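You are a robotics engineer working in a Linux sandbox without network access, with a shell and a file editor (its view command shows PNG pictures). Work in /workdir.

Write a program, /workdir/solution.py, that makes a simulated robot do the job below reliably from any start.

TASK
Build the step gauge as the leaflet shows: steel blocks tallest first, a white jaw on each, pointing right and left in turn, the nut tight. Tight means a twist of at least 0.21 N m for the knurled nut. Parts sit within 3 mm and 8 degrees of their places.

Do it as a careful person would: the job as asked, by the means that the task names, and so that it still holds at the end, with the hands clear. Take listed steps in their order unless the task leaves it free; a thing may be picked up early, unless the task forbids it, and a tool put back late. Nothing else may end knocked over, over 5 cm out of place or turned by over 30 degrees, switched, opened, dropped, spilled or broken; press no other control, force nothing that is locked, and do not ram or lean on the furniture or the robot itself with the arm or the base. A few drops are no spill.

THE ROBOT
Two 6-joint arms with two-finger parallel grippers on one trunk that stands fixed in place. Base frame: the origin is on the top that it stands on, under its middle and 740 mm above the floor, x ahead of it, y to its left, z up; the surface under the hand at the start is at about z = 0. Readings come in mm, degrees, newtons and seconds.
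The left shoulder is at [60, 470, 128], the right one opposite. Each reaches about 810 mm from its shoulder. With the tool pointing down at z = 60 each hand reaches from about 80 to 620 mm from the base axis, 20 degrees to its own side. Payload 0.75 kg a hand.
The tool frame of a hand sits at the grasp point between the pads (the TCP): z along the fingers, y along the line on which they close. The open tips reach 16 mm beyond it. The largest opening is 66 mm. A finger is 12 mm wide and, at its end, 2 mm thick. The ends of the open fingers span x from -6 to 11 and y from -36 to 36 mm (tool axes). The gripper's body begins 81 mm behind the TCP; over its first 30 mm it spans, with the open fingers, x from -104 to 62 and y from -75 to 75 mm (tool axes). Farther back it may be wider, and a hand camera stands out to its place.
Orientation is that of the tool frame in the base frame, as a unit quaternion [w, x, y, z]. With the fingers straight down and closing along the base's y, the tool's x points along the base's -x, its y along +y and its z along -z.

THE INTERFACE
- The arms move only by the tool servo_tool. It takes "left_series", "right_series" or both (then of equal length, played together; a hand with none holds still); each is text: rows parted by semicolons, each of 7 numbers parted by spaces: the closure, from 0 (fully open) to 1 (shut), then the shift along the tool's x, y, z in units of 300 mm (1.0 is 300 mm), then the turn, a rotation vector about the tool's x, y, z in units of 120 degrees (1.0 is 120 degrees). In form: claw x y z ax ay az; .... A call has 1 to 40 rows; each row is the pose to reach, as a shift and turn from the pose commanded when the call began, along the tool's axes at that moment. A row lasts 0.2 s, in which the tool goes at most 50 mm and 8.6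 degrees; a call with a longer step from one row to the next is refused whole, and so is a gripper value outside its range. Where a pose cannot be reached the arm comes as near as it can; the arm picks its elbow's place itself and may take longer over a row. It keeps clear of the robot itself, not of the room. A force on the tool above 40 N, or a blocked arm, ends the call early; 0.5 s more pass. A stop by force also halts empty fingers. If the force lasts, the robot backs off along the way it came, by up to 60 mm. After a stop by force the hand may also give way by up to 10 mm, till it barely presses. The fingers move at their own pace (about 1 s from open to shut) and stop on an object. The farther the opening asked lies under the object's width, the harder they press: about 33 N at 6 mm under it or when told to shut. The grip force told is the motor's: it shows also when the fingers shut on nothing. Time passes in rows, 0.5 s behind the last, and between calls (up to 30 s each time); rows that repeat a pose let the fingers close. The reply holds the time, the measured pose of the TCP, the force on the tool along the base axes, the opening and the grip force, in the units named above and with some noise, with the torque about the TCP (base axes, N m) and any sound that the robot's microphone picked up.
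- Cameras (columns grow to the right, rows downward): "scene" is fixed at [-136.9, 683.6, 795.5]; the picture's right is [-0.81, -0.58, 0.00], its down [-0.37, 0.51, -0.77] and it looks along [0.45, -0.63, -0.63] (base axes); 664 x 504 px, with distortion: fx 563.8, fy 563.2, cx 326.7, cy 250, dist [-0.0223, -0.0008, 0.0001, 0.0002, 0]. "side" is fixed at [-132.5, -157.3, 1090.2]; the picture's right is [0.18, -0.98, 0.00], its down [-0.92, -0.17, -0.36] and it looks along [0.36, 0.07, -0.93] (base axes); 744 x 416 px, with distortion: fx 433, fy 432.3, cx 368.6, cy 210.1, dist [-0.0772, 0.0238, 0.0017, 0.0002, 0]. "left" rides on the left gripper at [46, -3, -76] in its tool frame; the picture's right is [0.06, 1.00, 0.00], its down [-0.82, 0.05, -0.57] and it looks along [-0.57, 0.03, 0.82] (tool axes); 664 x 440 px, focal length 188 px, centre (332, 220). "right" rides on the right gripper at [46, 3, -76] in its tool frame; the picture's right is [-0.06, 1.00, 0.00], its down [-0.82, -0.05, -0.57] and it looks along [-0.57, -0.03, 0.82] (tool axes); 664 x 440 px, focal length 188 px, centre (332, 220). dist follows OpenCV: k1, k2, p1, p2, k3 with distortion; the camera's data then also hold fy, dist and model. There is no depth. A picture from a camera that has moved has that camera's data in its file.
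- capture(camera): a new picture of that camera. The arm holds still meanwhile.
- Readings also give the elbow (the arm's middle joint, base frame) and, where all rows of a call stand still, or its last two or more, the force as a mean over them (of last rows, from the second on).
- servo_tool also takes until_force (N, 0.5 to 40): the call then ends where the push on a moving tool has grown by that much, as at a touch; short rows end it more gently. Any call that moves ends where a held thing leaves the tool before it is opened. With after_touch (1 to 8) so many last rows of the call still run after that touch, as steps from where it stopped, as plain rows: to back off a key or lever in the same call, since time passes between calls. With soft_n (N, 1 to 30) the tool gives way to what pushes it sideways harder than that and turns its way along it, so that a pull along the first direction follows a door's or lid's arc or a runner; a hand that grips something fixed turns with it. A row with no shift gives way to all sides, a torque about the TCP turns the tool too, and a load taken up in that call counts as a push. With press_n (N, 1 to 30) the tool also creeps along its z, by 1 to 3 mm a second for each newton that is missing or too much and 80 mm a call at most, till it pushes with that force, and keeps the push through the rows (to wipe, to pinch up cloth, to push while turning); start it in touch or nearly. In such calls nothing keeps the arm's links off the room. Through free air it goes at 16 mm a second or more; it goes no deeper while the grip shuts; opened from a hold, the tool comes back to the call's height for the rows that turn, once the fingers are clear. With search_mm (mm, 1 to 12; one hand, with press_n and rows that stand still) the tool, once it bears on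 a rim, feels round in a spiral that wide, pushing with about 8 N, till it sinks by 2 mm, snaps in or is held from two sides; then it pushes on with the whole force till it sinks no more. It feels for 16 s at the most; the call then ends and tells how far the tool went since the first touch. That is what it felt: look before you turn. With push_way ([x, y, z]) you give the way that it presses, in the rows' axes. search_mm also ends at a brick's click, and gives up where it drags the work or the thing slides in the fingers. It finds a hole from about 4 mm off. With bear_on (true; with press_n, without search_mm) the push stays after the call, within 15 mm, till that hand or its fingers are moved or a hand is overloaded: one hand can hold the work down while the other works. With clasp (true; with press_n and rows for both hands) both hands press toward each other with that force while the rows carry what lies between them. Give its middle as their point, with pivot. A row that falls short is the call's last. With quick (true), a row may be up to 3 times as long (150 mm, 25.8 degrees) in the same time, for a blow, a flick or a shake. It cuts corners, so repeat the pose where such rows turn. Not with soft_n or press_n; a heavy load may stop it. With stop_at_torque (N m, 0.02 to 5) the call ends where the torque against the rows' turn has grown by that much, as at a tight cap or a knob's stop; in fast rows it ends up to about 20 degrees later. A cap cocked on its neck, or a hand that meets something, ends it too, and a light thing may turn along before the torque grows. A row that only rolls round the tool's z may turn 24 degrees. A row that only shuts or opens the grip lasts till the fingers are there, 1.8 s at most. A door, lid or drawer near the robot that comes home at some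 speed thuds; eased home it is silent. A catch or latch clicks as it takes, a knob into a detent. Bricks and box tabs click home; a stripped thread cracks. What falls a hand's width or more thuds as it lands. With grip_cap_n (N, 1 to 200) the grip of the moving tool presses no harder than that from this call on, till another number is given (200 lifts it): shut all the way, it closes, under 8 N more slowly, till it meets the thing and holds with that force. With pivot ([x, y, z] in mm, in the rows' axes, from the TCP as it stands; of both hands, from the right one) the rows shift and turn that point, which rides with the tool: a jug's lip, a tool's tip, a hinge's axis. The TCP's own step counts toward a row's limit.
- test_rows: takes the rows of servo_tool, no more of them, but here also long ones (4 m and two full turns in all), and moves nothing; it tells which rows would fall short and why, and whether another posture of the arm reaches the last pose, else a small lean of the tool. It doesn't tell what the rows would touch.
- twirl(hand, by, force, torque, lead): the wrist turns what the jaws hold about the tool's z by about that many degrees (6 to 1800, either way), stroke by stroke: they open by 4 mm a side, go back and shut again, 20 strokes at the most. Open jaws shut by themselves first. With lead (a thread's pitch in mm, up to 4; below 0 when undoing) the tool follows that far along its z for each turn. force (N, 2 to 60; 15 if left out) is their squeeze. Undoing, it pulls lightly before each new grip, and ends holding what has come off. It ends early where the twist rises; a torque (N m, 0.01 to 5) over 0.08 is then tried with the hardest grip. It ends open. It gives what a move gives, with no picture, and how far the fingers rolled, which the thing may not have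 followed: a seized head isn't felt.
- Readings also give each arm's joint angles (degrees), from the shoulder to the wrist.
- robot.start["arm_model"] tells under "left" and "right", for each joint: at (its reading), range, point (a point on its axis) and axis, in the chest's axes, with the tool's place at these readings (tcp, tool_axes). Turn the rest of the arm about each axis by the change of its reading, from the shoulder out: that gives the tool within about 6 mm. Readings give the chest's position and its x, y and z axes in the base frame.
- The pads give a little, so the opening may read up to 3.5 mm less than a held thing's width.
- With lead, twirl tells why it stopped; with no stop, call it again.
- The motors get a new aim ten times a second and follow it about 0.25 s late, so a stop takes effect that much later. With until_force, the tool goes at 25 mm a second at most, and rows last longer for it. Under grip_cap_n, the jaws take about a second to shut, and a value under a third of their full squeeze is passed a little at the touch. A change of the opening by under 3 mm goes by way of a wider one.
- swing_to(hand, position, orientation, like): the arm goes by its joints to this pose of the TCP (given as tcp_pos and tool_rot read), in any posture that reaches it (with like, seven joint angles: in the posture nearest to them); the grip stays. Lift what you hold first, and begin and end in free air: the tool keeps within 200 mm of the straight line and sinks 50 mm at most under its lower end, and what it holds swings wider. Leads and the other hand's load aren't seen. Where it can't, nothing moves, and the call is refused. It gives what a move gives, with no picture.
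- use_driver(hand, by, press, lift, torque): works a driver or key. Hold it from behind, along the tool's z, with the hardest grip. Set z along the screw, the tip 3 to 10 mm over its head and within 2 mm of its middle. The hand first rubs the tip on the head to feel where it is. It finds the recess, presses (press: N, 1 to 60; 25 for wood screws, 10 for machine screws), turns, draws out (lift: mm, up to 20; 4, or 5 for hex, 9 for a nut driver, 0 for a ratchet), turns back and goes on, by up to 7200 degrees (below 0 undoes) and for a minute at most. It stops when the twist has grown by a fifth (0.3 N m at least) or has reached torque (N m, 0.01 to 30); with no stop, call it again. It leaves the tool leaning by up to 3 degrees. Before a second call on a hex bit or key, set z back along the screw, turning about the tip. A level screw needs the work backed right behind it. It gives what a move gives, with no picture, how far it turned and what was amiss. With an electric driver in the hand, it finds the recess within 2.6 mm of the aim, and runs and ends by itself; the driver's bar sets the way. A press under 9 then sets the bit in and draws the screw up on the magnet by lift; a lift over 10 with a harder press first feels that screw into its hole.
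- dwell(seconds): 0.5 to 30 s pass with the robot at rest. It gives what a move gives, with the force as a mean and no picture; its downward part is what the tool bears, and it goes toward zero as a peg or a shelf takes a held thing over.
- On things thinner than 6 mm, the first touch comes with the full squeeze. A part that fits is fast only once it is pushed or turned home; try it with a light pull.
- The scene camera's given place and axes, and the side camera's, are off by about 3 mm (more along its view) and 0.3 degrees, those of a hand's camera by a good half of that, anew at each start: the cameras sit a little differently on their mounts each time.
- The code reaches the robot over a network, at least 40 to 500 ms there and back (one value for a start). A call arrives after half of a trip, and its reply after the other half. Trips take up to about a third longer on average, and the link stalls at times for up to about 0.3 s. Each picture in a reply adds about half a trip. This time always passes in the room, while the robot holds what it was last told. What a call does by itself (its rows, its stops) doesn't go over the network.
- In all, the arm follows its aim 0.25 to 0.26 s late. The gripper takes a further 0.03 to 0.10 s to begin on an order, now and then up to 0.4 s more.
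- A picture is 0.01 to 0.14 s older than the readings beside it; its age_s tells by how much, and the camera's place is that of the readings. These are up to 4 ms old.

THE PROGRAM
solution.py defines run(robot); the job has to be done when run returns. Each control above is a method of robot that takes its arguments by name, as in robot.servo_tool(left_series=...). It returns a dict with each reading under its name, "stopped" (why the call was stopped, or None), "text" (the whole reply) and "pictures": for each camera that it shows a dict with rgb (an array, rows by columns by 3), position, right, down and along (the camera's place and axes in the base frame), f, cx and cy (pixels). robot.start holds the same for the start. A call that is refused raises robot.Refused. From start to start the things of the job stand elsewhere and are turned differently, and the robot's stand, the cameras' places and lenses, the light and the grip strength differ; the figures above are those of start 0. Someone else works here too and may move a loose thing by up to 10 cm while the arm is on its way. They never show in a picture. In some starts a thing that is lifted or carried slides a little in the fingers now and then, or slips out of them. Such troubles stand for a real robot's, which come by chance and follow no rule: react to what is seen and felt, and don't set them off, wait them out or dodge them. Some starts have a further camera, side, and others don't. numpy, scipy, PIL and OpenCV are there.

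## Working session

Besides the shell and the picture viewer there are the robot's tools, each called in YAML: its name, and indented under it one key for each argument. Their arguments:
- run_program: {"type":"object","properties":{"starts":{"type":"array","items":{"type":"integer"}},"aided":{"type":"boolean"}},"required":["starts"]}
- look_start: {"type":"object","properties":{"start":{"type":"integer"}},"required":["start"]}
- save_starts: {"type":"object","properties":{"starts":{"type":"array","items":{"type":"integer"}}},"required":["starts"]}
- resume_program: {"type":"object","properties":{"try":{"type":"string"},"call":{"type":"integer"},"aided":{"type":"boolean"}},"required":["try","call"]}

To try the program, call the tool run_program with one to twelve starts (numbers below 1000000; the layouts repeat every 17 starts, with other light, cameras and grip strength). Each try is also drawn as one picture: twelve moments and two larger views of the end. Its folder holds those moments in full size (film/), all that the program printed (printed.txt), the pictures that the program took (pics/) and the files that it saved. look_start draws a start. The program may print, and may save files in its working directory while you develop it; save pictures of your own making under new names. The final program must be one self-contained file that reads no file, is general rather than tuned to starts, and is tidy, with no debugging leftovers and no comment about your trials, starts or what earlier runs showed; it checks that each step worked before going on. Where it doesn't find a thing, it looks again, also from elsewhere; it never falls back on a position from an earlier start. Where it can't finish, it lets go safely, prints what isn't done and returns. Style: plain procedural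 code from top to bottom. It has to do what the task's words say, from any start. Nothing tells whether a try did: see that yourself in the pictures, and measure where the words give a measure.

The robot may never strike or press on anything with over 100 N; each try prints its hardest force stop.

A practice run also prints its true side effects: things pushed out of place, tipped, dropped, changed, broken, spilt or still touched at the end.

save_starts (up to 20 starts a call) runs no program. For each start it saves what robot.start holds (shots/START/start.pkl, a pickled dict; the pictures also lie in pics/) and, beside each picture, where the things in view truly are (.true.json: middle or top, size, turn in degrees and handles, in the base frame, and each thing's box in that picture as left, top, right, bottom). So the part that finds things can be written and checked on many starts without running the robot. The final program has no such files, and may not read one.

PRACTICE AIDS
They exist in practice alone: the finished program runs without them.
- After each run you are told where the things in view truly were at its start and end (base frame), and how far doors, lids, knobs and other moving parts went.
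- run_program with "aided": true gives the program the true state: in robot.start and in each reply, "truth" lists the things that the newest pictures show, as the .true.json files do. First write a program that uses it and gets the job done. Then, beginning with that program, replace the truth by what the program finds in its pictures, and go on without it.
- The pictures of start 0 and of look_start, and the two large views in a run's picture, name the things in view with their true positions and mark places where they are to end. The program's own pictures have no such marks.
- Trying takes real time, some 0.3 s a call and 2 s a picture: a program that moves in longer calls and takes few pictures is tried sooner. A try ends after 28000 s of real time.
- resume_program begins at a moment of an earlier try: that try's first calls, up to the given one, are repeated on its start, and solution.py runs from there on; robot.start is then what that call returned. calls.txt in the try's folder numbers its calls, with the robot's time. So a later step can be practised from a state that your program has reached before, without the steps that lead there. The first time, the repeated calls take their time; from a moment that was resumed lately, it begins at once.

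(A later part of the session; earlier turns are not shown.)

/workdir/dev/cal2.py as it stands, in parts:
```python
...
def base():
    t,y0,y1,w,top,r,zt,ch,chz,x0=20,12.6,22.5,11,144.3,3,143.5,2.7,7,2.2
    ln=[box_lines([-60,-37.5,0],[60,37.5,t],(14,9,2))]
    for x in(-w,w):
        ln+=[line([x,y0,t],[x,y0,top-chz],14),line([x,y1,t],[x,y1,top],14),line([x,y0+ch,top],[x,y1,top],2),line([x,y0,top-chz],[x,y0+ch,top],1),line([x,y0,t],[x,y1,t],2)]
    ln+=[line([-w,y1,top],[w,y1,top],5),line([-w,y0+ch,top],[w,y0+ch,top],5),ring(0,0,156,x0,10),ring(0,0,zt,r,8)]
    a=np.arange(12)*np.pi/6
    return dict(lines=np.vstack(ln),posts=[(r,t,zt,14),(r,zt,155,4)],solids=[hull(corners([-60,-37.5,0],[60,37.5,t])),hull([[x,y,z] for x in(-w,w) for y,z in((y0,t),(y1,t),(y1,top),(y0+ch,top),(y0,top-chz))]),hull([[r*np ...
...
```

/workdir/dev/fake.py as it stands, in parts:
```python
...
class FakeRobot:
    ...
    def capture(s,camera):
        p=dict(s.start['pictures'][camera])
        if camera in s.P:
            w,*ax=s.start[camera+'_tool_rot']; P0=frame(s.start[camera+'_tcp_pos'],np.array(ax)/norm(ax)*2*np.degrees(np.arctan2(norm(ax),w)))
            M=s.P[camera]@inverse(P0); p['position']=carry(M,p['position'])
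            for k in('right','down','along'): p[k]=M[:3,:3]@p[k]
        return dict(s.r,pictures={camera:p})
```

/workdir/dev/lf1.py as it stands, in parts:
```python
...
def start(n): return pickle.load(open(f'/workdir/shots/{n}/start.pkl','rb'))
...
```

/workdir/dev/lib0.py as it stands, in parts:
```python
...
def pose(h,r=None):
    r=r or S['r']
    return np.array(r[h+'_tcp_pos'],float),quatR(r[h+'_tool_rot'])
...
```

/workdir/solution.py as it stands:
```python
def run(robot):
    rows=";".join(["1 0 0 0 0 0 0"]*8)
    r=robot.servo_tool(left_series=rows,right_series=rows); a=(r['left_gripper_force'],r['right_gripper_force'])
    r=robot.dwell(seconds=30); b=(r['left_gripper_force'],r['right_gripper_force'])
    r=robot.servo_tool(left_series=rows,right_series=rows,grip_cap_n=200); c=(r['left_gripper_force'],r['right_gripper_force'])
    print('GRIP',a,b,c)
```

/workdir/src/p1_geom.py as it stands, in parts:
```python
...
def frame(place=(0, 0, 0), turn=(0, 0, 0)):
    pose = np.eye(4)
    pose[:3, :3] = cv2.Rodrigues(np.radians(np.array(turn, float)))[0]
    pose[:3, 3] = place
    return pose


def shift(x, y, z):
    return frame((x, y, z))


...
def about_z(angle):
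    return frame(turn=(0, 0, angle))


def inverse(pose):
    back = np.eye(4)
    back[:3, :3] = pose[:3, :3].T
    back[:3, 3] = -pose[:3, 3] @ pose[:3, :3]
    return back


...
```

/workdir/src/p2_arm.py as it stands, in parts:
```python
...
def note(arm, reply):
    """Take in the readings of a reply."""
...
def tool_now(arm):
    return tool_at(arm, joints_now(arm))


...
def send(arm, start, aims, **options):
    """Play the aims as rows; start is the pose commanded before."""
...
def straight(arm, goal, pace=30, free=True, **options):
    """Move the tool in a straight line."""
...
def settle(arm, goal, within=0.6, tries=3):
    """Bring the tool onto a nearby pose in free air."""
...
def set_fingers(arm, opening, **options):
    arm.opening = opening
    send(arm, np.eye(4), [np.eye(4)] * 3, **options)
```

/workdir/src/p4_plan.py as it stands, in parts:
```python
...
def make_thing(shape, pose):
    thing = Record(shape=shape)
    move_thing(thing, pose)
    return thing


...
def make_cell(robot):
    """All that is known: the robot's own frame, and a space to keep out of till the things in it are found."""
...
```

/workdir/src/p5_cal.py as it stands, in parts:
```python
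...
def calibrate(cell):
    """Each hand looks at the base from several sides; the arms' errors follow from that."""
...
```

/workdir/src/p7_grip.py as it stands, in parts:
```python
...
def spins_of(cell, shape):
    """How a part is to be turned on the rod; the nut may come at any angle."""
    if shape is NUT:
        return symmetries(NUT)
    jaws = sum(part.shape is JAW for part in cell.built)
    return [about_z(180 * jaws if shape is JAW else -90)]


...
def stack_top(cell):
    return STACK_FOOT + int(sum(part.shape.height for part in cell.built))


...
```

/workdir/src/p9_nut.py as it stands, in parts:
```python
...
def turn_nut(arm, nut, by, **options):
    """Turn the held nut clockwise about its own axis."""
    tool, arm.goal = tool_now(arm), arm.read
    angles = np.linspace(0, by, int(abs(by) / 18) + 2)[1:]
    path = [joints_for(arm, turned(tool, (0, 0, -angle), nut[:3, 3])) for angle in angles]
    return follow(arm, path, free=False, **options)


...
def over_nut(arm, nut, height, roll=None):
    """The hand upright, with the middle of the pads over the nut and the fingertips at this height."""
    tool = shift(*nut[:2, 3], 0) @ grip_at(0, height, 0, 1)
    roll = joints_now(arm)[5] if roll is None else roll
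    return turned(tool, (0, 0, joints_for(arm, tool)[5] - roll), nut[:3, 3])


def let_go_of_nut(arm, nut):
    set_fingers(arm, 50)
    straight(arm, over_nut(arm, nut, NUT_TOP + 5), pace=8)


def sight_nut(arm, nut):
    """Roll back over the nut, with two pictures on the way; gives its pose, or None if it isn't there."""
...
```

run_program:
  starts: [126,127,128,129,130,131,132,133,134,135,111,85]
  aided: true

```text
start 126: the program ran to its end; ended at 36 s after 3 calls; force stops 0; side effects: none; picture: runs/051_start126/film.png
truly, at the start (base frame, mm): step gauge base middle [274.0, 139.0, 78.0], turned 77.0 degrees; thirty millimetre block middle [347.0, 286.0, 27.0], turned 127.0 degrees; ceramic jaw middle [176.0, -110.0, 14.0], turned -170.0 degrees; twenty-four millimetre block middle [183.0, 378.0, 12.0], turned 82.0 degrees; ceramic jaw middle [261.0, -36.0, 5.0], turned -122.0 degrees; eighteen millimetre block middle [304.0, 434.0, 9.0], turned 1.0 degrees; ceramic jaw middle [357.0, -34.0, 5.0], turned 21.0 degrees; twelve millimetre block middle [65.0, 240.0, 6.0], turned -65.0 degrees; ceramic jaw middle [395.0, -131.0, 13.0], turned -11.0 degrees; knurled nut middle [349.0, -232.0, 9.0], turned -145.0 degrees; jaw board middle [300.0, -130.0, 8.0], turned -90.0 degrees; step gauge leaflet middle [550.0, 153.0, 133.0], turned -85.0 degrees; block board middle [288.0, 330.0, 6.0], turned -92.0 degrees
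truly, at the end (base frame, mm): step gauge base middle [274.0, 139.0, 78.0], turned 77.0 degrees; thirty millimetre block middle [347.0, 286.0, 27.0], turned 127.0 degrees; ceramic jaw middle [176.0, -110.0, 14.0], turned -170.0 degrees; twenty-four millimetre block middle [183.0, 378.0, 12.0], turned 82.0 degrees; ceramic jaw middle [261.0, -36.0, 5.0], turned -122.0 degrees; eighteen millimetre block middle [304.0, 434.0, 9.0], turned 1.0 degrees; ceramic jaw middle [357.0, -34.0, 5.0], turned 21.0 degrees; twelve millimetre block middle [65.0, 240.0, 6.0], turned -65.0 degrees; ceramic jaw middle [395.0, -131.0, 13.0], turned -11.0 degrees; knurled nut middle [349.0, -232.0, 9.0], turned -145.0 degrees; step gauge leaflet middle [550.0, 153.0, 133.0], turned -85.0 degrees; jaw board middle [300.0, -130.0, 8.0], turned -90.0 degrees; block board middle [288.0, 330.0, 6.0], turned -92.0 degrees
GRIP (17.5, 15.4) (17.3, 15.6) (17.2, 15.9)

start 127: the program ran to its end; ended at 36 s after 3 calls; force stops 0; side effects: none; picture: runs/051_start127/film.png
truly, at the start (base frame, mm): step gauge base middle [149.0, 83.0, 78.0], turned -60.0 degrees; thirty millimetre block middle [333.0, 261.0, 15.0], turned -121.0 degrees; ceramic jaw middle [140.0, -237.0, 15.0], turned 58.0 degrees; twenty-four millimetre block middle [205.0, 415.0, 24.0], turned 85.0 degrees; ceramic jaw middle [263.0, -250.0, 5.0], turned 55.0 degrees; eighteen millimetre block middle [289.0, 350.0, 12.0], turned 166.0 degrees; ceramic jaw middle [294.0, -41.0, 5.0], turned 12.0 degrees; twelve millimetre block middle [280.0, 190.0, 6.0], turned 55.0 degrees; ceramic jaw middle [375.0, -51.0, 5.0], turned 87.0 degrees; knurled nut middle [223.0, -287.0, 9.0], turned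 -139.0 degrees; step gauge leaflet middle [543.0, 130.0, 133.0], turned -94.0 degrees; jaw board middle [229.0, -172.0, 8.0], turned -62.0 degrees; block board middle [195.0, 352.0, 6.0], turned -90.0 degrees
truly, at the end (base frame, mm): step gauge base middle [149.0, 83.0, 78.0], turned -60.0 degrees; thirty millimetre block middle [333.0, 261.0, 15.0], turned -121.0 degrees; ceramic jaw middle [140.0, -237.0, 15.0], turned 58.0 degrees; twenty-four millimetre block middle [205.0, 415.0, 24.0], turned 85.0 degrees; ceramic jaw middle [263.0, -250.0, 5.0], turned 55.0 degrees; eighteen millimetre block middle [289.0, 350.0, 12.0], turned 166.0 degrees; ceramic jaw middle [294.0, -41.0, 5.0], turned 12.0 degrees; twelve millimetre block middle [280.0, 190.0, 6.0], turned 55.0 degrees; ceramic jaw middle [375.0, -51.0, 5.0], turned 87.0 degrees; knurled nut middle [223.0, -287.0, 9.0], turned -139.0 degrees; step gauge leaflet middle [543.0, 130.0, 133.0], turned -94.0 degrees; jaw board middle [229.0, -172.0, 8.0], turned -62.0 degrees; block board middle [195.0, 352.0, 6.0], turned -90.0 degrees
GRIP (23.9, 21.3) (24.3, 21.6) (24.6, 21.2)

start 128: the program ran to its end; ended at 36 s after 3 calls; force stops 0; side effects: none; picture: runs/051_start128/film.png
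truly, at the start (base frame, mm): step gauge base middle [314.0, 107.0, 78.0], turned -158.0 degrees; thirty millimetre block middle [327.0, 219.0, 15.0], turned -8.0 degrees; ceramic jaw middle [96.0, -70.0, 15.0], turned 1.0 degrees; twenty-four millimetre block middle [203.0, 406.0, 24.0], turned 6.0 degrees; ceramic jaw middle [268.0, -219.0, 5.0], turned 151.0 degrees; eighteen millimetre block middle [314.0, 433.0, 21.0], turned 84.0 degrees; ceramic jaw middle [241.0, -74.0, 21.0], turned 153.0 degrees; twelve millimetre block middle [243.0, 295.0, 18.0], turned -76.0 degrees; ceramic jaw middle [370.0, -46.0, 5.0], turned 175.0 degrees; knurled nut middle [188.0, -175.0, 9.0], turned 67.0 degrees; jaw board middle [202.0, -75.0, 8.0], turned -87.0 degrees; step gauge leaflet middle [561.0, 190.0, 133.0], turned -81.0 degrees; block board middle [268.0, 365.0, 6.0], turned -77.0 degrees
truly, at the end (base frame, mm): step gauge base middle [314.0, 107.0, 78.0], turned -158.0 degrees; thirty millimetre block middle [327.0, 219.0, 15.0], turned -8.0 degrees; ceramic jaw middle [96.0, -70.0, 15.0], turned 1.0 degrees; twenty-four millimetre block middle [203.0, 406.0, 24.0], turned 6.0 degrees; ceramic jaw middle [268.0, -219.0, 5.0], turned 151.0 degrees; eighteen millimetre block middle [314.0, 433.0, 21.0], turned 84.0 degrees; ceramic jaw middle [241.0, -74.0, 21.0], turned 153.0 degrees; twelve millimetre block middle [243.0, 295.0, 18.0], turned -76.0 degrees; ceramic jaw middle [370.0, -46.0, 5.0], turned 175.0 degrees; knurled nut middle [188.0, -175.0, 9.0], turned 67.0 degrees; jaw board middle [202.0, -75.0, 8.0], turned -87.0 degrees; step gauge leaflet middle [561.0, 190.0, 133.0], turned -81.0 degrees; block board middle [268.0, 365.0, 6.0], turned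 -77.0 degrees
GRIP (17.6, 18.9) (17.4, 18.7) (17.4, 19.1)

start 129: the program ran to its end; ended at 37 s after 3 calls; force stops 0; side effects: none; picture: runs/051_start129/film.png
truly, at the start (base frame, mm): step gauge base middle [236.0, -27.0, 78.0], turned 71.0 degrees; thirty millimetre block middle [433.0, 166.0, 15.0], turned -156.0 degrees; ceramic jaw middle [194.0, -156.0, 17.0], turned -65.0 degrees; twenty-four millimetre block middle [250.0, 204.0, 24.0], turned -162.0 degrees; ceramic jaw middle [291.0, -315.0, 5.0], turned -22.0 degrees; eighteen millimetre block middle [437.0, 272.0, 9.0], turned -83.0 degrees; ceramic jaw middle [309.0, -204.0, 21.0], turned -93.0 degrees; twelve millimetre block middle [395.0, 76.0, 6.0], turned -126.0 degrees; ceramic jaw middle [387.0, -269.0, 13.0], turned 124.0 degrees; knurled nut middle [284.0, -402.0, 9.0], turned 166.0 degrees; jaw board middle [284.0, -203.0, 8.0], turned -93.0 degrees; block board middle [243.0, 165.0, 6.0], turned -77.0 degrees
truly, at the end (base frame, mm): step gauge base middle [236.0, -27.0, 78.0], turned 71.0 degrees; thirty millimetre block middle [433.0, 166.0, 15.0], turned -156.0 degrees; ceramic jaw middle [194.0, -156.0, 17.0], turned -65.0 degrees; twenty-four millimetre block middle [250.0, 204.0, 24.0], turned -162.0 degrees; ceramic jaw middle [291.0, -315.0, 5.0], turned -22.0 degrees; eighteen millimetre block middle [437.0, 272.0, 9.0], turned -83.0 degrees; ceramic jaw middle [309.0, -204.0, 21.0], turned -93.0 degrees; twelve millimetre block middle [395.0, 76.0, 6.0], turned -126.0 degrees; ceramic jaw middle [387.0, -269.0, 13.0], turned 124.0 degrees; knurled nut middle [284.0, -402.0, 9.0], turned 166.0 degrees; jaw board middle [284.0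, -203.0, 8.0], turned -93.0 degrees; block board middle [243.0, 165.0, 6.0], turned -77.0 degrees
GRIP (23.0, 23.9) (23.9, 24.4) (23.6, 24.0)

start 130: the program ran to its end; ended at 36 s after 3 calls; force stops 0; side effects: none; picture: runs/051_start130/film.png
truly, at the start (base frame, mm): step gauge base middle [217.0, 40.0, 78.0], turned 54.0 degrees; thirty millimetre block middle [485.0, 253.0, 12.0], turned -140.0 degrees; ceramic jaw middle [212.0, -155.0, 5.0], turned -42.0 degrees; twenty-four millimetre block middle [245.0, 310.0, 12.0], turned 24.0 degrees; ceramic jaw middle [313.0, -234.0, 13.0], turned -122.0 degrees; eighteen millimetre block middle [466.0, 351.0, 15.0], turned 92.0 degrees; ceramic jaw middle [424.0, -214.0, 15.0], turned 162.0 degrees; twelve millimetre block middle [301.0, 205.0, 6.0], turned 75.0 degrees; ceramic jaw middle [448.0, -82.0, 5.0], turned -27.0 degrees; knurled nut middle [341.0, -319.0, 9.0], turned 150.0 degrees; step gauge leaflet middle [627.0, 39.0, 133.0], turned -90.0 degrees; jaw board middle [359.0, -170.0, 8.0], turned -85.0 degrees; block board middle [381.0, 349.0, 6.0], turned -78.0 degrees
truly, at the end (base frame, mm): step gauge base middle [217.0, 40.0, 78.0], turned 54.0 degrees; thirty millimetre block middle [485.0, 253.0, 12.0], turned -140.0 degrees; ceramic jaw middle [212.0, -155.0, 5.0], turned -42.0 degrees; twenty-four millimetre block middle [245.0, 310.0, 12.0], turned 24.0 degrees; ceramic jaw middle [313.0, -234.0, 13.0], turned -122.0 degrees; eighteen millimetre block middle [466.0, 351.0, 15.0], turned 92.0 degrees; ceramic jaw middle [424.0, -214.0, 15.0], turned 162.0 degrees; twelve millimetre block middle [301.0, 205.0, 6.0], turned 75.0 degrees; ceramic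 jaw middle [448.0, -82.0, 5.0], turned -27.0 degrees; knurled nut middle [341.0, -319.0, 9.0], turned 150.0 degrees; step gauge leaflet middle [627.0, 39.0, 133.0], turned -90.0 degrees; jaw board middle [359.0, -170.0, 8.0], turned -85.0 degrees; block board middle [381.0, 349.0, 6.0], turned -78.0 degrees
GRIP (23.6, 24.5) (23.9, 24.8) (23.8, 24.7)

start 131: the program ran to its end; ended at 36 s after 3 calls; force stops 0; side effects: none; picture: runs/051_start131/film.png
truly, at the start (base frame, mm): step gauge base middle [186.0, -9.0, 78.0], turned 95.0 degrees; thirty millimetre block middle [263.0, 239.0, 27.0], turned -3.0 degrees; ceramic jaw middle [102.0, -146.0, 5.0], turned 130.0 degrees; twenty-four millimetre block middle [161.0, 331.0, 12.0], turned 100.0 degrees; ceramic jaw middle [195.0, -234.0, 20.0], turned 103.0 degrees; eighteen millimetre block middle [321.0, 288.0, 9.0], turned -86.0 degrees; ceramic jaw middle [298.0, -227.0, 21.0], turned -94.0 degrees; twelve millimetre block middle [249.0, 156.0, 18.0], turned 35.0 degrees; ceramic jaw middle [341.0, -109.0, 5.0], turned -129.0 degrees; knurled nut middle [112.0, -331.0, 9.0], turned 98.0 degrees; jaw board middle [273.0, -225.0, 8.0], turned -94.0 degrees; block board middle [249.0, 193.0, 6.0], turned -83.0 degrees
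truly, at the end (base frame, mm): step gauge base middle [186.0, -9.0, 78.0], turned 95.0 degrees; thirty millimetre block middle [263.0, 239.0, 27.0], turned -3.0 degrees; ceramic jaw middle [102.0, -146.0, 5.0], turned 130.0 degrees; twenty-four millimetre block middle [161.0, 331.0, 12.0], turned 100.0 degrees; ceramic jaw middle [195.0, -234.0, 20.0], turned 103.0 degrees; eighteen millimetre block middle [321.0, 288.0, 9.0], turned -86.0 degrees; ceramic jaw middle [298.0, -227.0, 21.0], turned -94.0 degrees; twelve millimetre block middle [249.0, 156.0, 18.0], turned 35.0 degrees; ceramic jaw middle [341.0, -109.0, 5.0], turned -129.0 degrees; knurled nut middle [112.0, -331.0, 9.0], turned 98.0 degrees; jaw board middle [273.0, -225.0, 8.0], turned -94.0 degrees; block board middle [249.0, 193.0, 6.0], turned -83.0 degrees
GRIP (15.3, 16.1) (15.5, 15.9) (15.3, 16.2)

start 132: the program ran to its end; ended at 36 s after 3 calls; force stops 0; side effects: none; picture: runs/051_start132/film.png
truly, at the start (base frame, mm): step gauge base middle [330.0, 92.0, 78.0], turned 11.0 degrees; thirty millimetre block middle [353.0, 221.0, 15.0], turned 37.0 degrees; ceramic jaw middle [240.0, -248.0, 5.0], turned -95.0 degrees; twenty-four millimetre block middle [292.0, 385.0, 24.0], turned 5.0 degrees; ceramic jaw middle [154.0, -37.0, 19.0], turned -12.0 degrees; eighteen millimetre block middle [326.0, 246.0, 12.0], turned -7.0 degrees; ceramic jaw middle [228.0, -30.0, 20.0], turned 93.0 degrees; twelve millimetre block middle [125.0, 98.0, 6.0], turned -152.0 degrees; ceramic jaw middle [311.0, -104.0, 9.0], turned 53.0 degrees; knurled nut middle [363.0, -225.0, 9.0], turned 114.0 degrees; jaw board middle [199.0, -48.0, 8.0], turned -86.0 degrees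; step gauge leaflet middle [555.0, 49.0, 133.0], turned -93.0 degrees; block board middle [336.0, 344.0, 6.0], turned -108.0 degrees
truly, at the end (base frame, mm): step gauge base middle [330.0, 92.0, 78.0], turned 11.0 degrees; thirty millimetre block middle [353.0, 221.0, 15.0], turned 37.0 degrees; ceramic jaw middle [240.0, -248.0, 5.0], turned -95.0 degrees; twenty-four millimetre block middle [292.0, 385.0, 24.0], turned 5.0 degrees; ceramic jaw middle [154.0, -37.0, 19.0], turned -12.0 degrees; eighteen millimetre block middle [326.0, 246.0, 12.0], turned -7.0 degrees; ceramic jaw middle [228.0, -30.0, 20.0], turned 93.0 degrees; twelve millimetre block middle [125.0, 98.0, 6.0], turned -152.0 degrees; ceramic jaw middle [311.0, -104.0, 9.0], turned 53.0 degrees; knurled nut middle [363.0, -225.0, 9.0], turned 114.0 degrees; jaw board middle [199.0, -48.0, 8.0], turned -86.0 degrees; step gauge leaflet middle [555.0, 49.0, 133.0], turned -93.0 degrees; block board middle [336.0, 344.0, 6.0], turned -108.0 degrees
GRIP (18.6, 18.5) (18.2, 17.9) (18.1, 18.1)

start 133: the program ran to its end; ended at 36 s after 3 calls; force stops 0; side effects: none; picture: runs/051_start133/film.png
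truly, at the start (base frame, mm): step gauge base middle [254.0, 108.0, 78.0], turned 90.0 degrees; thirty millimetre block middle [408.0, 170.0, 15.0], turned -127.0 degrees; ceramic jaw middle [224.0, -87.0, 5.0], turned -41.0 degrees; twenty-four millimetre block middle [330.0, 303.0, 24.0], turned 86.0 degrees; ceramic jaw middle [325.0, -180.0, 21.0], turned -90.0 degrees; eighteen millimetre block middle [409.0, 299.0, 21.0], turned 166.0 degrees; ceramic jaw middle [380.0, -84.0, 5.0], turned 99.0 degrees; twelve millimetre block middle [332.0, 93.0, 6.0], turned 51.0 degrees; ceramic jaw middle [444.0, -146.0, 19.0], turned 171.0 degrees; knurled nut middle [261.0, -283.0, 9.0], turned 165.0 degrees; jaw board middle [350.0, -180.0, 8.0], turned -90.0 degrees; block board middle [384.0, 296.0, 6.0], turned -79.0 degrees; step gauge leaflet middle [647.0, 45.0, 133.0], turned -79.0 degrees
truly, at the end (base frame, mm): step gauge base middle [254.0, 108.0, 78.0], turned 90.0 degrees; thirty millimetre block middle [408.0, 170.0, 15.0], turned -127.0 degrees; ceramic jaw middle [224.0, -87.0, 5.0], turned -41.0 degrees; twenty-four millimetre block middle [330.0, 303.0, 24.0], turned 86.0 degrees; ceramic jaw middle [325.0, -180.0, 21.0], turned -90.0 degrees; eighteen millimetre block middle [409.0, 299.0, 21.0], turned 166.0 degrees; ceramic jaw middle [380.0, -84.0, 5.0], turned 99.0 degrees; twelve millimetre block middle [332.0, 93.0, 6.0], turned 51.0 degrees; ceramic jaw middle [444.0, -146.0, 19.0], turned 171.0 degrees; knurled nut middle [261.0, -283.0, 9.0], turned 165.0 degrees; jaw board middle [350.0, -180.0, 8.0], turned -90.0 degrees; block board middle [384.0, 296.0, 6.0], turned -79.0 degrees; step gauge leaflet middle [647.0, 45.0, 133.0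], turned -79.0 degrees
GRIP (14.7, 16.4) (14.9, 16.7) (15.1, 16.3)

start 134: the program ran to its end; ended at 36 s after 3 calls; force stops 0; side effects: none; picture: runs/051_start134/film.png
truly, at the start (base frame, mm): step gauge base middle [338.0, -53.0, 78.0], turned 39.0 degrees; thirty millimetre block middle [283.0, 182.0, 27.0], turned -159.0 degrees; ceramic jaw middle [227.0, -284.0, 9.0], turned 52.0 degrees; twenty-four millimetre block middle [350.0, 320.0, 12.0], turned -148.0 degrees; ceramic jaw middle [296.0, -153.0, 5.0], turned 180.0 degrees; eighteen millimetre block middle [401.0, 350.0, 9.0], turned -44.0 degrees; ceramic jaw middle [382.0, -263.0, 21.0], turned -74.0 degrees; twelve millimetre block middle [228.0, 244.0, 18.0], turned -161.0 degrees; ceramic jaw middle [424.0, -220.0, 21.0], turned -82.0 degrees; knurled nut middle [251.0, -403.0, 9.0], turned -102.0 degrees; jaw board middle [358.0, -270.0, 8.0], turned -74.0 degrees; block board middle [255.0, 205.0, 6.0], turned -93.0 degrees
truly, at the end (base frame, mm): step gauge base middle [338.0, -53.0, 78.0], turned 39.0 degrees; thirty millimetre block middle [283.0, 182.0, 27.0], turned -159.0 degrees; ceramic jaw middle [227.0, -284.0, 9.0], turned 52.0 degrees; twenty-four millimetre block middle [350.0, 320.0, 12.0], turned -148.0 degrees; ceramic jaw middle [296.0, -153.0, 5.0], turned 180.0 degrees; eighteen millimetre block middle [401.0, 350.0, 9.0], turned -44.0 degrees; ceramic jaw middle [382.0, -263.0, 21.0], turned -74.0 degrees; twelve millimetre block middle [228.0, 244.0, 18.0], turned -161.0 degrees; ceramic jaw middle [424.0, -220.0, 21.0], turned -82.0 degrees; knurled nut middle [251.0, -403.0, 9.0], turned -102.0 degrees; jaw board middle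 [358.0, -270.0, 8.0], turned -74.0 degrees; block board middle [255.0, 205.0, 6.0], turned -93.0 degrees
GRIP (19.4, 18.7) (19.8, 18.4) (19.7, 18.6)

start 135: the program ran to its end; ended at 36 s after 3 calls; force stops 0; side effects: none; picture: runs/051_start135/film.png
truly, at the start (base frame, mm): step gauge base middle [132.0, 44.0, 78.0], turned -101.0 degrees; thirty millimetre block middle [249.0, 210.0, 27.0], turned -76.0 degrees; ceramic jaw middle [48.0, -189.0, 5.0], turned 114.0 degrees; twenty-four millimetre block middle [74.0, 318.0, 12.0], turned -114.0 degrees; ceramic jaw middle [152.0, -260.0, 5.0], turned 177.0 degrees; eighteen millimetre block middle [213.0, 304.0, 21.0], turned 110.0 degrees; ceramic jaw middle [178.0, -99.0, 10.0], turned 75.0 degrees; twelve millimetre block middle [-30.0, 158.0, 6.0], turned -15.0 degrees; ceramic jaw middle [250.0, -74.0, 5.0], turned 162.0 degrees; knurled nut middle [197.0, -314.0, 9.0], turned -127.0 degrees; jaw board middle [201.0, -173.0, 8.0], turned -89.0 degrees; block board middle [206.0, 231.0, 6.0], turned -70.0 degrees; step gauge leaflet middle [481.0, -21.0, 133.0], turned -78.0 degrees
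truly, at the end (base frame, mm): step gauge base middle [132.0, 44.0, 78.0], turned -101.0 degrees; thirty millimetre block middle [249.0, 210.0, 27.0], turned -76.0 degrees; ceramic jaw middle [48.0, -189.0, 5.0], turned 114.0 degrees; twenty-four millimetre block middle [74.0, 318.0, 12.0], turned -114.0 degrees; ceramic jaw middle [152.0, -260.0, 5.0], turned 177.0 degrees; eighteen millimetre block middle [213.0, 304.0, 21.0], turned 110.0 degrees; ceramic jaw middle [178.0, -99.0, 10.0], turned 75.0 degrees; twelve millimetre block middle [-30.0, 158.0, 6.0], turned -15.0 degrees; ceramic jaw middle [250.0, -74.0, 5.0], turned 162.0 degrees; knurled nut middle [197.0, -314.0, 9.0], turned -127.0 degrees; jaw board middle [201.0, -173.0, 8.0], turned -89.0 degrees; block board middle [206.0, 231.0, 6.0], turned -70.0 degrees; step gauge leaflet middle [481.0, -21.0, 133.0], turned -78.0 degrees
GRIP (23.0, 21.2) (22.4, 21.9) (22.8, 22.5)

start 111: the program ran to its end; ended at 36 s after 3 calls; force stops 0; side effects: none; picture: runs/051_start111/film.png
truly, at the start (base frame, mm): step gauge base middle [314.0, 107.0, 78.0], turned -158.0 degrees; thirty millimetre block middle [327.0, 219.0, 15.0], turned -8.0 degrees; ceramic jaw middle [96.0, -70.0, 15.0], turned 1.0 degrees; twenty-four millimetre block middle [203.0, 406.0, 24.0], turned 6.0 degrees; ceramic jaw middle [268.0, -219.0, 5.0], turned 151.0 degrees; eighteen millimetre block middle [314.0, 433.0, 21.0], turned 84.0 degrees; ceramic jaw middle [241.0, -74.0, 21.0], turned 153.0 degrees; twelve millimetre block middle [243.0, 295.0, 18.0], turned -76.0 degrees; ceramic jaw middle [370.0, -46.0, 5.0], turned 175.0 degrees; knurled nut middle [188.0, -175.0, 9.0], turned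 67.0 degrees; step gauge leaflet middle [561.0, 190.0, 133.0], turned -81.0 degrees; jaw board middle [202.0, -75.0, 8.0], turned -87.0 degrees; block board middle [268.0, 365.0, 6.0], turned -77.0 degrees
truly, at the end (base frame, mm): step gauge base middle [314.0, 107.0, 78.0], turned -158.0 degrees; thirty millimetre block middle [327.0, 219.0, 15.0], turned -8.0 degrees; ceramic jaw middle [96.0, -70.0, 15.0], turned 1.0 degrees; twenty-four millimetre block middle [203.0, 406.0, 24.0], turned 6.0 degrees; ceramic jaw middle [268.0, -219.0, 5.0], turned 151.0 degrees; eighteen millimetre block middle [314.0, 433.0, 21.0], turned 84.0 degrees; ceramic jaw middle [241.0, -74.0, 21.0], turned 153.0 degrees; twelve millimetre block middle [243.0, 295.0, 18.0], turned -76.0 degrees; ceramic jaw middle [370.0, -46.0, 5.0], turned 175.0 degrees; knurled nut middle [188.0, -175.0, 9.0], turned 67.0 degrees; step gauge leaflet middle [561.0, 190.0, 133.0], turned -81.0 degrees; jaw board middle [202.0, -75.0, 8.0], turned -87.0 degrees; block board middle [268.0, 365.0, 6.0], turned -77.0 degrees
GRIP (18.0, 17.2) (18.3, 17.3) (18.5, 16.9)

start 85: the program ran to its end; ended at 36 s after 3 calls; force stops 0; side effects: none; picture: runs/051_start85/film.png
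truly, at the start (base frame, mm): step gauge base middle [249.0, -37.0, 78.0], turned -7.0 degrees; thirty millimetre block middle [367.0, 75.0, 27.0], turned 154.0 degrees; ceramic jaw middle [173.0, -325.0, 5.0], turned -32.0 degrees; twenty-four millimetre block middle [158.0, 200.0, 12.0], turned -124.0 degrees; ceramic jaw middle [215.0, -188.0, 21.0], turned 85.0 degrees; eighteen millimetre block middle [368.0, 168.0, 21.0], turned 152.0 degrees; ceramic jaw middle [379.0, -325.0, 5.0], turned -138.0 degrees; twelve millimetre block middle [125.0, 5.0, 6.0], turned -142.0 degrees; ceramic jaw middle [357.0, -179.0, 17.0], turned -26.0 degrees; knurled nut middle [246.0, -401.0, 9.0], turned -143.0 degrees; jaw board middle [256.0, -177.0, 8.0], turned -84.0 degrees; block board middle [353.0, 146.0, 6.0], turned -83.0 degrees; step gauge leaflet middle [564.0, -121.0, 133.0], turned -91.0 degrees
truly, at the end (base frame, mm): step gauge base middle [249.0, -37.0, 78.0], turned -7.0 degrees; thirty millimetre block middle [367.0, 75.0, 27.0], turned 154.0 degrees; ceramic jaw middle [173.0, -325.0, 5.0], turned -32.0 degrees; twenty-four millimetre block middle [158.0, 200.0, 12.0], turned -124.0 degrees; ceramic jaw middle [215.0, -188.0, 21.0], turned 85.0 degrees; eighteen millimetre block middle [368.0, 168.0, 21.0], turned 152.0 degrees; ceramic jaw middle [379.0, -325.0, 5.0], turned -138.0 degrees; twelve millimetre block middle [125.0, 5.0, 6.0], turned -142.0 degrees; ceramic jaw middle [357.0, -179.0, 17.0], turned -26.0 degrees; knurled nut middle [246.0, -401.0, 9.0], turned -143.0 degrees; jaw board middle [256.0, -177.0, 8.0], turned -84.0 degrees; block board middle [353.0, 146.0, 6.0], turned -83.0 degrees; step gauge leaflet middle [564.0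, -121.0, 133.0], turned -91.0 degrees
GRIP (17.5, 16.7) (17.7, 16.0) (17.3, 16.1)
```

```bash
cd /workdir; cp dev/final_049.py solution.py; cat dev/t_133.py; cat runs/050_start133/printed.txt | tail -60; tail -30 runs/049_start133/calls.txt | cut -c1-200; cat dev/mk.sh dev/final.sh; grep -n "def follow" -A45 src/p2_arm.py; grep -n "def send" -A40 src/p2_arm.py; grep -n "def set_fingers" -A15 src/*.py
```

```text
def run(robot):
    robot.start['pictures']={n:robot.capture(camera=n)['pictures'][n] for n in('left','right','scene')}
    T=robot.capture(camera='scene')['truth']; b=[t for t in T if t['name'][-4:]=='base'][0]
    cell=make_cell(robot); base=shift(*b['centre'][:2],0)@about_z(b['yaw'])
    cell.base=make_thing(BASE,base); cell.leaflet=make_thing(LEAFLET,shift(647,45,0)@about_z(-79))
    for shape in ORDER: cell.built.append(make_thing(shape,base@shift(0,0,stack_top(cell))@spins_of(cell,shape)[0]))
    calibrate(cell); arm=cell.arms[0]; nut=frame(cell.built[-1].pose[:3,3])
    def yaw():
        T=robot.capture(camera=arm.name)['truth']+robot.capture(camera='scene')['truth']; y={t['name'][-3:]:t['yaw'] for t in T}
        return 'nut %.1f base %.1f'%(y.get('nut',np.nan),y.get('ase',np.nan))
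    set_fingers(arm,50); go(cell,arm,over_nut(arm,nut,NUT_TOP+5,0)); P('begin',yaw())
    for T in (.18,.21,.24,.27):
        n=take_hold_of_nut(arm,sight_nut(arm,nut)); tool=tool_now(arm); arm.goal=arm.read; j=arm.read[5]; y0=yaw()
        path=[joints_for(arm,turned(tool,(0,0,-a/2),n[:3,3])) for a in range(1,60,1)]
        done=follow(arm,path[:37],free=False,stop_at_torque=T)
        P('T',T,'stopped' if not done else 'ran on','rolled %.1f'%(arm.read[5]-j),'grip',arm.reply[arm.name+'_gripper_force'],y0,'->',yaw())
        let_go_of_nut(arm,n)
begin nut -71.0 base 90.0
T 0.18 stopped rolled 0.3 grip 21.4 nut -71.0 base 90.0 -> nut -71.0 base 90.0
T 0.21 stopped rolled 0.3 grip 21.1 nut -71.0 base 90.0 -> nut -71.0 base 90.0
T 0.24 ran on rolled 19.1 grip 20.8 nut -71.0 base 90.0 -> nut -72.0 base 90.0
T 0.27 ran on rolled 18.3 grip 21.1 nut -72.0 base 90.0 -> nut -73.0 base 90.0
735 1771.5 s servo_tool
736 1773.2 s servo_tool
737 1773.5 s capture
738 1775.7 s servo_tool
739 1775.9 s capture
740 1777.8 s servo_tool
741 1779.9 s servo_tool
742 1781.5 s servo_tool
743 1783.2 s servo_tool
744 1784.7 s servo_tool
745 1786.2 s servo_tool
746 1787.7 s servo_tool
747 1789.3 s servo_tool
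748 1790.8 s servo_tool
749 1792.3 s servo_tool
750 1793.8 s servo_tool
751 1795.3 s servo_tool
752 1796.9 s servo_tool
753 1798.4 s servo_tool
754 1799.9 s servo_tool
755 1801.5 s servo_tool
756 1803.0 s servo_tool
757 1804.5 s servo_tool
758 1806.1 s servo_tool
759 1807.6 s servo_tool
760 1809.1 s servo_tool
761 1810.7 s servo_tool
762 1812.3 s servo_tool
763 1814.4 s servo_tool
764 1820.8 s servo_tool
#!/bin/bash
cd /workdir; cat src/p*.py dev/common.py "$@" > solution.py; python3 -m py_compile solution.py && echo ok
#!/bin/bash
cd /workdir; cat src/p*.py | grep -v '#DEV' > solution.py; python3 -m py_compile solution.py && echo ok
112:def follow(arm, path, pace=30, free=True, **options):
113-    """Move through true joint angles, leading each joint by its dead band and easing off at the end.
114-
115-    In free air the move counts from where the arm is, which removes its last error;
116-    in touch it counts from the last goal, so that no push builds up unseen."""
117-    first = arm.read if free else arm.goal
118-    here, aims = first, []
119-    for there in path:
120-        there = there - arm.offsets
121-        step = inverse(tool_at(arm, here)) @ tool_at(arm, there)
122-        swing = there - here
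123-        count = int(max(norm(step[:3, 3]) / pace, norm(turn_of(step)) / 6.5, np.abs(swing).max() / 6.5,
124-                        np.abs(swing[:3]).max() / 2.5)) + 1
125-        lead = arm.friction * np.clip(swing / 0.06, -1, 1)
126-        aims += [aim_for(arm, here + swing * (k + 1) / count + lead) for k in range(count)]
127-        here = there
128-    aims += [aims[-1], aims[-1], aim_for(arm, here)]
129-    rows, last = [], aim_for(arm, first)
130-    for aim in aims:
131-        step = inverse(last) @ aim
132-        count = int(max(norm(step[:3, 3]) / 48, norm(turn_of(step)) / 8.3)) + 1
133-        rows += [between(last, aim, (k + 1) / count) for k in range(count)]
134-        last = aim
135-    arm.goal = here
136-    done = send(arm, aim_for(arm, first), rows, **options)
137-    if done and free and np.abs(here - first).max() < 12:
138-        short = np.clip((here - arm.read) * np.sign(swing), -0.3, 0.3) * (np.abs(swing) > 0.15)
139-        arm.friction = np.clip(arm.friction + 0.2 * short, 0.2 * FRICTION, 1.6 * FRICTION)
140-    return done
141-
142-
143-def straight(arm, goal, pace=30, free=True, **options):
144-    """Move the tool in a straight line."""
145-    start = tool_at(arm, (arm.read if free else arm.goal) + arm.offsets)
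146-    count = int(norm(goal[:3, 3] - start[:3, 3]) / 20) + 1
147-    path = [joints_for(arm, between(start, goal, (k + 1) / count)) for k in range(count)]
148-    if np.abs(np.diff([joints_now(arm)] + path, axis=0)).max() > 90:
149-        raise Trouble(f"the {arm.name} arm cannot move straight to where it is needed")
150-    return follow(arm, path, pace, free, **options)
151-
152-
153-def settle(arm, goal, within=0.6, tries=3):
154-    """Bring the tool onto a nearby pose in free air."""
155-    for _ in range(tries):
156-        miss = inverse(goal) @ tool_now(arm)
157-        if norm(miss[:3, 3]) < within and norm(turn_of(miss)) < within:
96:def send(arm, start, aims, **options):
97-    """Play the aims as rows; start is the pose commanded before."""
98-    while aims:
99-        steps = (inverse(start) @ aim for aim in aims[:40])
100-        steps = list(itertools.takewhile(lambda step: norm(turn_of(step)) < 165, steps))
101-        rows = [[1 - arm.opening / WIDEST, *(s[:3, 3] / 300), *(turn_of(s) / 120)] for s in steps]
102-        text = ";".join(" ".join(f"{value:.5f}" for value in row) for row in rows)
103-        note(arm, arm.robot.servo_tool(**{arm.name + "_series": text}, **options))
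104-        if arm.reply["stopped"]:
105-            if not options: log('STOP',arm.name,arm.reply['t'],arm.reply['stopped'],arm.reply[arm.name+'_tcp_pos'],arm.read.round(),arm.reply[arm.name+'_force']) #DEV
106-            arm.goal = arm.read
107-            return False
108-        start, aims = aims[len(steps) - 1], aims[len(steps):]
109-    return True
110-
111-
112-def follow(arm, path, pace=30, free=True, **options):
113-    """Move through true joint angles, leading each joint by its dead band and easing off at the end.
114-
115-    In free air the move counts from where the arm is, which removes its last error;
116-    in touch it counts from the last goal, so that no push builds up unseen."""
117-    first = arm.read if free else arm.goal
118-    here, aims = first, []
119-    for there in path:
120-        there = there - arm.offsets
121-        step = inverse(tool_at(arm, here)) @ tool_at(arm, there)
122-        swing = there - here
123-        count = int(max(norm(step[:3, 3]) / pace, norm(turn_of(step)) / 6.5, np.abs(swing).max() / 6.5,
124-                        np.abs(swing[:3]).max() / 2.5)) + 1
125-        lead = arm.friction * np.clip(swing / 0.06, -1, 1)
126-        aims += [aim_for(arm, here + swing * (k + 1) / count + lead) for k in range(count)]
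127-        here = there
128-    aims += [aims[-1], aims[-1], aim_for(arm, here)]
129-    rows, last = [], aim_for(arm, first)
130-    for aim in aims:
131-        step = inverse(last) @ aim
132-        count = int(max(norm(step[:3, 3]) / 48, norm(turn_of(step)) / 8.3)) + 1
133-        rows += [between(last, aim, (k + 1) / count) for k in range(count)]
134-        last = aim
135-    arm.goal = here
136-    done = send(arm, aim_for(arm, first), rows, **options)
src/p2_arm.py:162:def set_fingers(arm, opening, **options):
src/p2_arm.py-163-    arm.opening = opening
src/p2_arm.py-164-    send(arm, np.eye(4), [np.eye(4)] * 3, **options)
src/p2_arm.py-165-
```

```bash
cd /workdir; for r in runs/04[6-9]_start*; do echo "$r: $(grep -h 'twists' $r/printed.txt | sed 's/J6.*//' | tr -d '\n' | cut -c1-260) | $(tail -2 $r/printed.txt | grep -o 'felt.*')"; done
```

```text
runs/046_start102:  | felt 0.35 N m at the nut.
runs/046_start103:  | felt 0.37 N m at the nut.
runs/046_start104:  | felt 0.34 N m at the nut.
runs/046_start105:  | felt 0.39 N m at the nut.
runs/046_start106:  | felt 0.33 N m at the nut.
runs/046_start107:  | felt 0.35 N m at the nut.
runs/046_start108:  | 
runs/046_start109:  | felt 0.33 N m at the nut.
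runs/046_start110:  | felt 0.33 N m at the nut.
runs/046_start111:  | felt 0.29 N m at the nut.
runs/047_start112:  | felt 0.36 N m at the nut.
runs/047_start113:  | felt 0.35 N m at the nut.
runs/047_start114:  | felt 0.34 N m at the nut.
runs/047_start115:  | felt 0.33 N m at the nut.
runs/047_start116:  | felt 0.34 N m at the nut.
runs/047_start117:  | felt 0.33 N m at the nut.
runs/047_start118:  | felt 0.33 N m at the nut.
runs/047_start122:  | felt 0.36 N m at the nut.
runs/047_start123:  | felt 0.31 N m at the nut.
runs/047_start125:  | felt 0.34 N m at the nut.
runs/048_start113:  | 
runs/049_start126:  | felt 0.28 N m at the nut.
runs/049_start127:  | felt 0.36 N m at the nut.
runs/049_start128:  | felt 0.36 N m at the nut.
runs/049_start129:  | felt 0.38 N m at the nut.
runs/049_start130:  | felt 0.33 N m at the nut.
runs/049_start131:  | felt 0.33 N m at the nut.
runs/049_start132:  | felt 0.34 N m at the nut.
runs/049_start133:  | felt 0.27 N m at the nut.
runs/049_start134:  | felt 0.32 N m at the nut.
runs/049_start135:  | felt 0.34 N m at the nut.
```

```bash
cd /workdir; cat > dev/t_133b.py <<'EOF'
def run(robot):
    robot.start['pictures']={n:robot.capture(camera=n)['pictures'][n] for n in('left','right','scene')}
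    T=robot.capture(camera='scene')['truth']; b=[t for t in T if t['name'][-4:]=='base'][0]
    cell=make_cell(robot); base=shift(*b['centre'][:2],0)@about_z(b['yaw'])
    cell.base=make_thing(BASE,base); cell.leaflet=make_thing(LEAFLET,shift(647,45,0)@about_z(-79))
    for shape in ORDER: cell.built.append(make_thing(shape,base@shift(0,0,stack_top(cell))@spins_of(cell,shape)[0]))
    calibrate(cell); arm=cell.arms[0]; nut=frame(cell.built[-1].pose[:3,3])
    def yaw():
        T=robot.capture(camera='scene')['truth']+robot.capture(camera=arm.name)['truth']; y={t['name'][-3:]:t['yaw'] for t in T}
        return 'nut %.1f base %.1f'%(y.get('nut',np.nan),y.get('ase',np.nan))
    set_fingers(arm,50); go(cell,arm,over_nut(arm,nut,NUT_TOP+5,0)); P('begin',yaw())
    def hold(dz):
        n=sight_nut(arm,nut)
        tool=over_nut(arm,n,n[2,3]+dz)
        straight(arm,over_nut(arm,n,NUT_TOP+3),pace=8); straight(arm,tool,pace=6); settle(arm,tool,within=1.3); set_fingers(arm,0)
        arm.hold=inverse(tool_now(arm))@n; arm.hold[1,3]=0
        P('   hold',arm.hold[:3,3].round(1),'width',arm.width,'grip',arm.reply[arm.name+'_gripper_force'])
        return tool_now(arm)@arm.hold
    def m(): return arm.reply[arm.name+'_moment'][2]
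    for name,dz in (('slow',6),('deep',1),('long',6),('fast',6),('twirl',6),('high',9)):
        n=hold(dz); j=arm.read[5]; y0=yaw(); ms=[]
        if name in('slow','deep','high'):
            for k in range(5): turn_nut(arm,n,6); ms.append(m())
        elif name=='long':
            turn_nut(arm,n,70); ms.append(m())
        elif name=='fast':
            send(arm,np.eye(4),[about_z(23),about_z(46),about_z(46),about_z(46)]); ms.append(m()); arm.goal=arm.read
        else:
            r=robot.twirl(hand=arm.name,by=60,force=60,torque=0.4); note(arm,r); arm.goal=arm.read; P(r['text'][:600]); arm.opening=arm.width
        P(name,'rolled %.1f'%(arm.read[5]-j),np.array(ms),'width',arm.width,'grip',arm.reply[arm.name+'_gripper_force'],y0,'->',yaw())
        let_go_of_nut(arm,n)
EOF
dev/mk.sh dev/t_133b.py; cat dev/common.py | head -40; grep -n "def note" -A14 src/p2_arm.py; grep -n "^def grip_at" -A12 src/*.py; grep -n "^NUT" src/*.py
```

```text
ok

# ---- dev helpers
import pickle, time, os
np.set_printoptions(precision=2,suppress=True,linewidth=170)
def bare_arm(a): return Record(**{k:v for k,v in vars(a).items() if k not in('robot','reply')})
def bare(s):
    d={k:v for k,v in vars(s).items() if k not in('tone','light','edge_maps','arm','materials')}
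    d['rgb']=cv2.imencode('.png',s.rgb)[1]
    if hasattr(s,'arm'): d['arm']=bare_arm(s.arm)
    return d
def truth_all(rep):
    return {(t['name'],tuple(t['centre'])):t for t in rep.get('truth',[])}
def true_of(rep,name):
    return [t for t in rep['truth'] if t['name']==name]
SHOTS=[]
import builtins
def log(*a):
    with open('log.txt','a') as f: builtins.print(*a,file=f)
def print(*a): log(*a); builtins.print(*a)
def keep(label,s,items=()):
    with open('shots.pkl','ab') as f: pickle.dump((label,bare(s),[(sh.name,p) for sh,p in items]),f)
SEEN=set()
74:def note(arm, reply):
75-    """Take in the readings of a reply."""
76-    arm.read = joints_for(arm, pose_read(reply, arm.name))
77-    arm.width = reply[arm.name + "_gripper_width"]
78-    arm.reply = reply
79-    extra=[l for l in reply['text'].split('\n') if not l.startswith(('t:','left_','right_','chest')) and 'joints allow' not in l and l.strip()] #DEV
80-    if any(l not in SEEN for l in extra): log('TEXT',reply['t'],[l for l in extra if l not in SEEN]); SEEN.update(l for l in extra if 'so far' in l) #DEV
81-
82-
83-def joints_now(arm):
84-    return arm.read + arm.offsets
85-
86-
87-def tool_now(arm):
88-    return tool_at(arm, joints_now(arm))
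src/p7_grip.py:11:def grip_at(along, up, lean, flip, pad=4):
src/p7_grip.py-12-    """The fingertips lie at (along, 0, up), and the hand leans toward the part's +x."""
src/p7_grip.py-13-    return shift(along, 0, up) @ about_y(lean) @ about_z(180 * flip) @ DOWN @ shift(-pad, 0, -15.3)
src/p7_grip.py-14-
src/p7_grip.py-15-
src/p7_grip.py-16-def grips_of(shape):
src/p7_grip.py-17-    """All grips for a shape, each with a cost."""
src/p7_grip.py-18-    if shape is NUT:
src/p7_grip.py-19-        standing = [(grip_at(0, 7, lean, 1, 1), abs(lean) * 2) for lean in (0, 20, -20, 35, -35)]
src/p7_grip.py-20-        fallen = ((-4, 9, 50), (-5, 12, 90), (-3, 11.5, 135))
src/p7_grip.py-21-        return standing + [(grip_at(*choice, flip), 60 + choice[2] / 3) for choice in fallen for flip in (1, 0)]
src/p7_grip.py-22-    if shape is JAW:
src/p7_grip.py-23-        choices = [(21, 42, 0), (20, 52, 2), (23, 32, 4), (25, 22, 14), (34, 10, 26), (43, 0, 40), (47, -12, 55),
src/p1_geom.py:158:NUT = make_shape("nut", KNURL + [ring(9, 0, 12), ring(3.5, 18, 8)],
src/p9_nut.py:7:NUT_TOP = ROD_TOP + 15
src/p9_nut.py:8:NUT_SEAT = STACK_FOOT + sum(shape.height for shape in ORDER[:-1])
```

```bash
cd /workdir; sed -i 's/^def run(robot):/P=print\ndef run(robot):/' dev/t_133b.py; dev/mk.sh dev/t_133b.py; sed -n 150,165p src/p1_geom.py; grep -n "^P\b\|P=" dev/common.py dev/t_lib.py
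```

```text
ok
    return make_shape("base", edges, solids, boxes, [(3, PLATE_TOP, 143, 14), (3, 143, 155, 4)])


BASE = base_shape()
BLOCKS = [drilled_box(f"{h} mm block", (-12, -12, 0), (12, 12, h), (6, 6, h // 4), 5)
          for h in (30, 24, 18, 12)]
JAW = drilled_box("jaw", (-12, -12, 0), (56, 12, 10), (14, 6, 2), 4.4)
KNURL = [ring(13, 18, 20), ring(14, 17, 20), ring(14, 6, 20)]
NUT = make_shape("nut", KNURL + [ring(9, 0, 12), ring(3.5, 18, 8)],
                 [solid(np.vstack(KNURL)[:, :3]), round_solid(9, 0, 6.5)],
                 [((-13, -13, 0), (13, 13, 18))], [(14, 7, 17, 3), (9, 0, 6, 2)])

BLOCK_BOARD = make_shape("block board", [box_edges((-75, -70, 0), (75, 70, 12), (15, 14, 2))],
                         [box_solid((-75, -70, 0), (75, 70, 12))], [((-75, -70, 0), (75, 70, 12))])
JAW_BOARD_BOXES = [((-55, -100, 0), (55, 100, 8)), ((-30, -96, 8), (-22, 96, 16)), ((22, -96, 8), (30, 96, 16))]
JAW_BOARD = make_shape("jaw board", [box_edges(*box, (n, 16, 1)) for box, n in zip(JAW_BOARD_BOXES, (12, 1, 1))],
dev/t_lib.py:1:P=builtins.print
```

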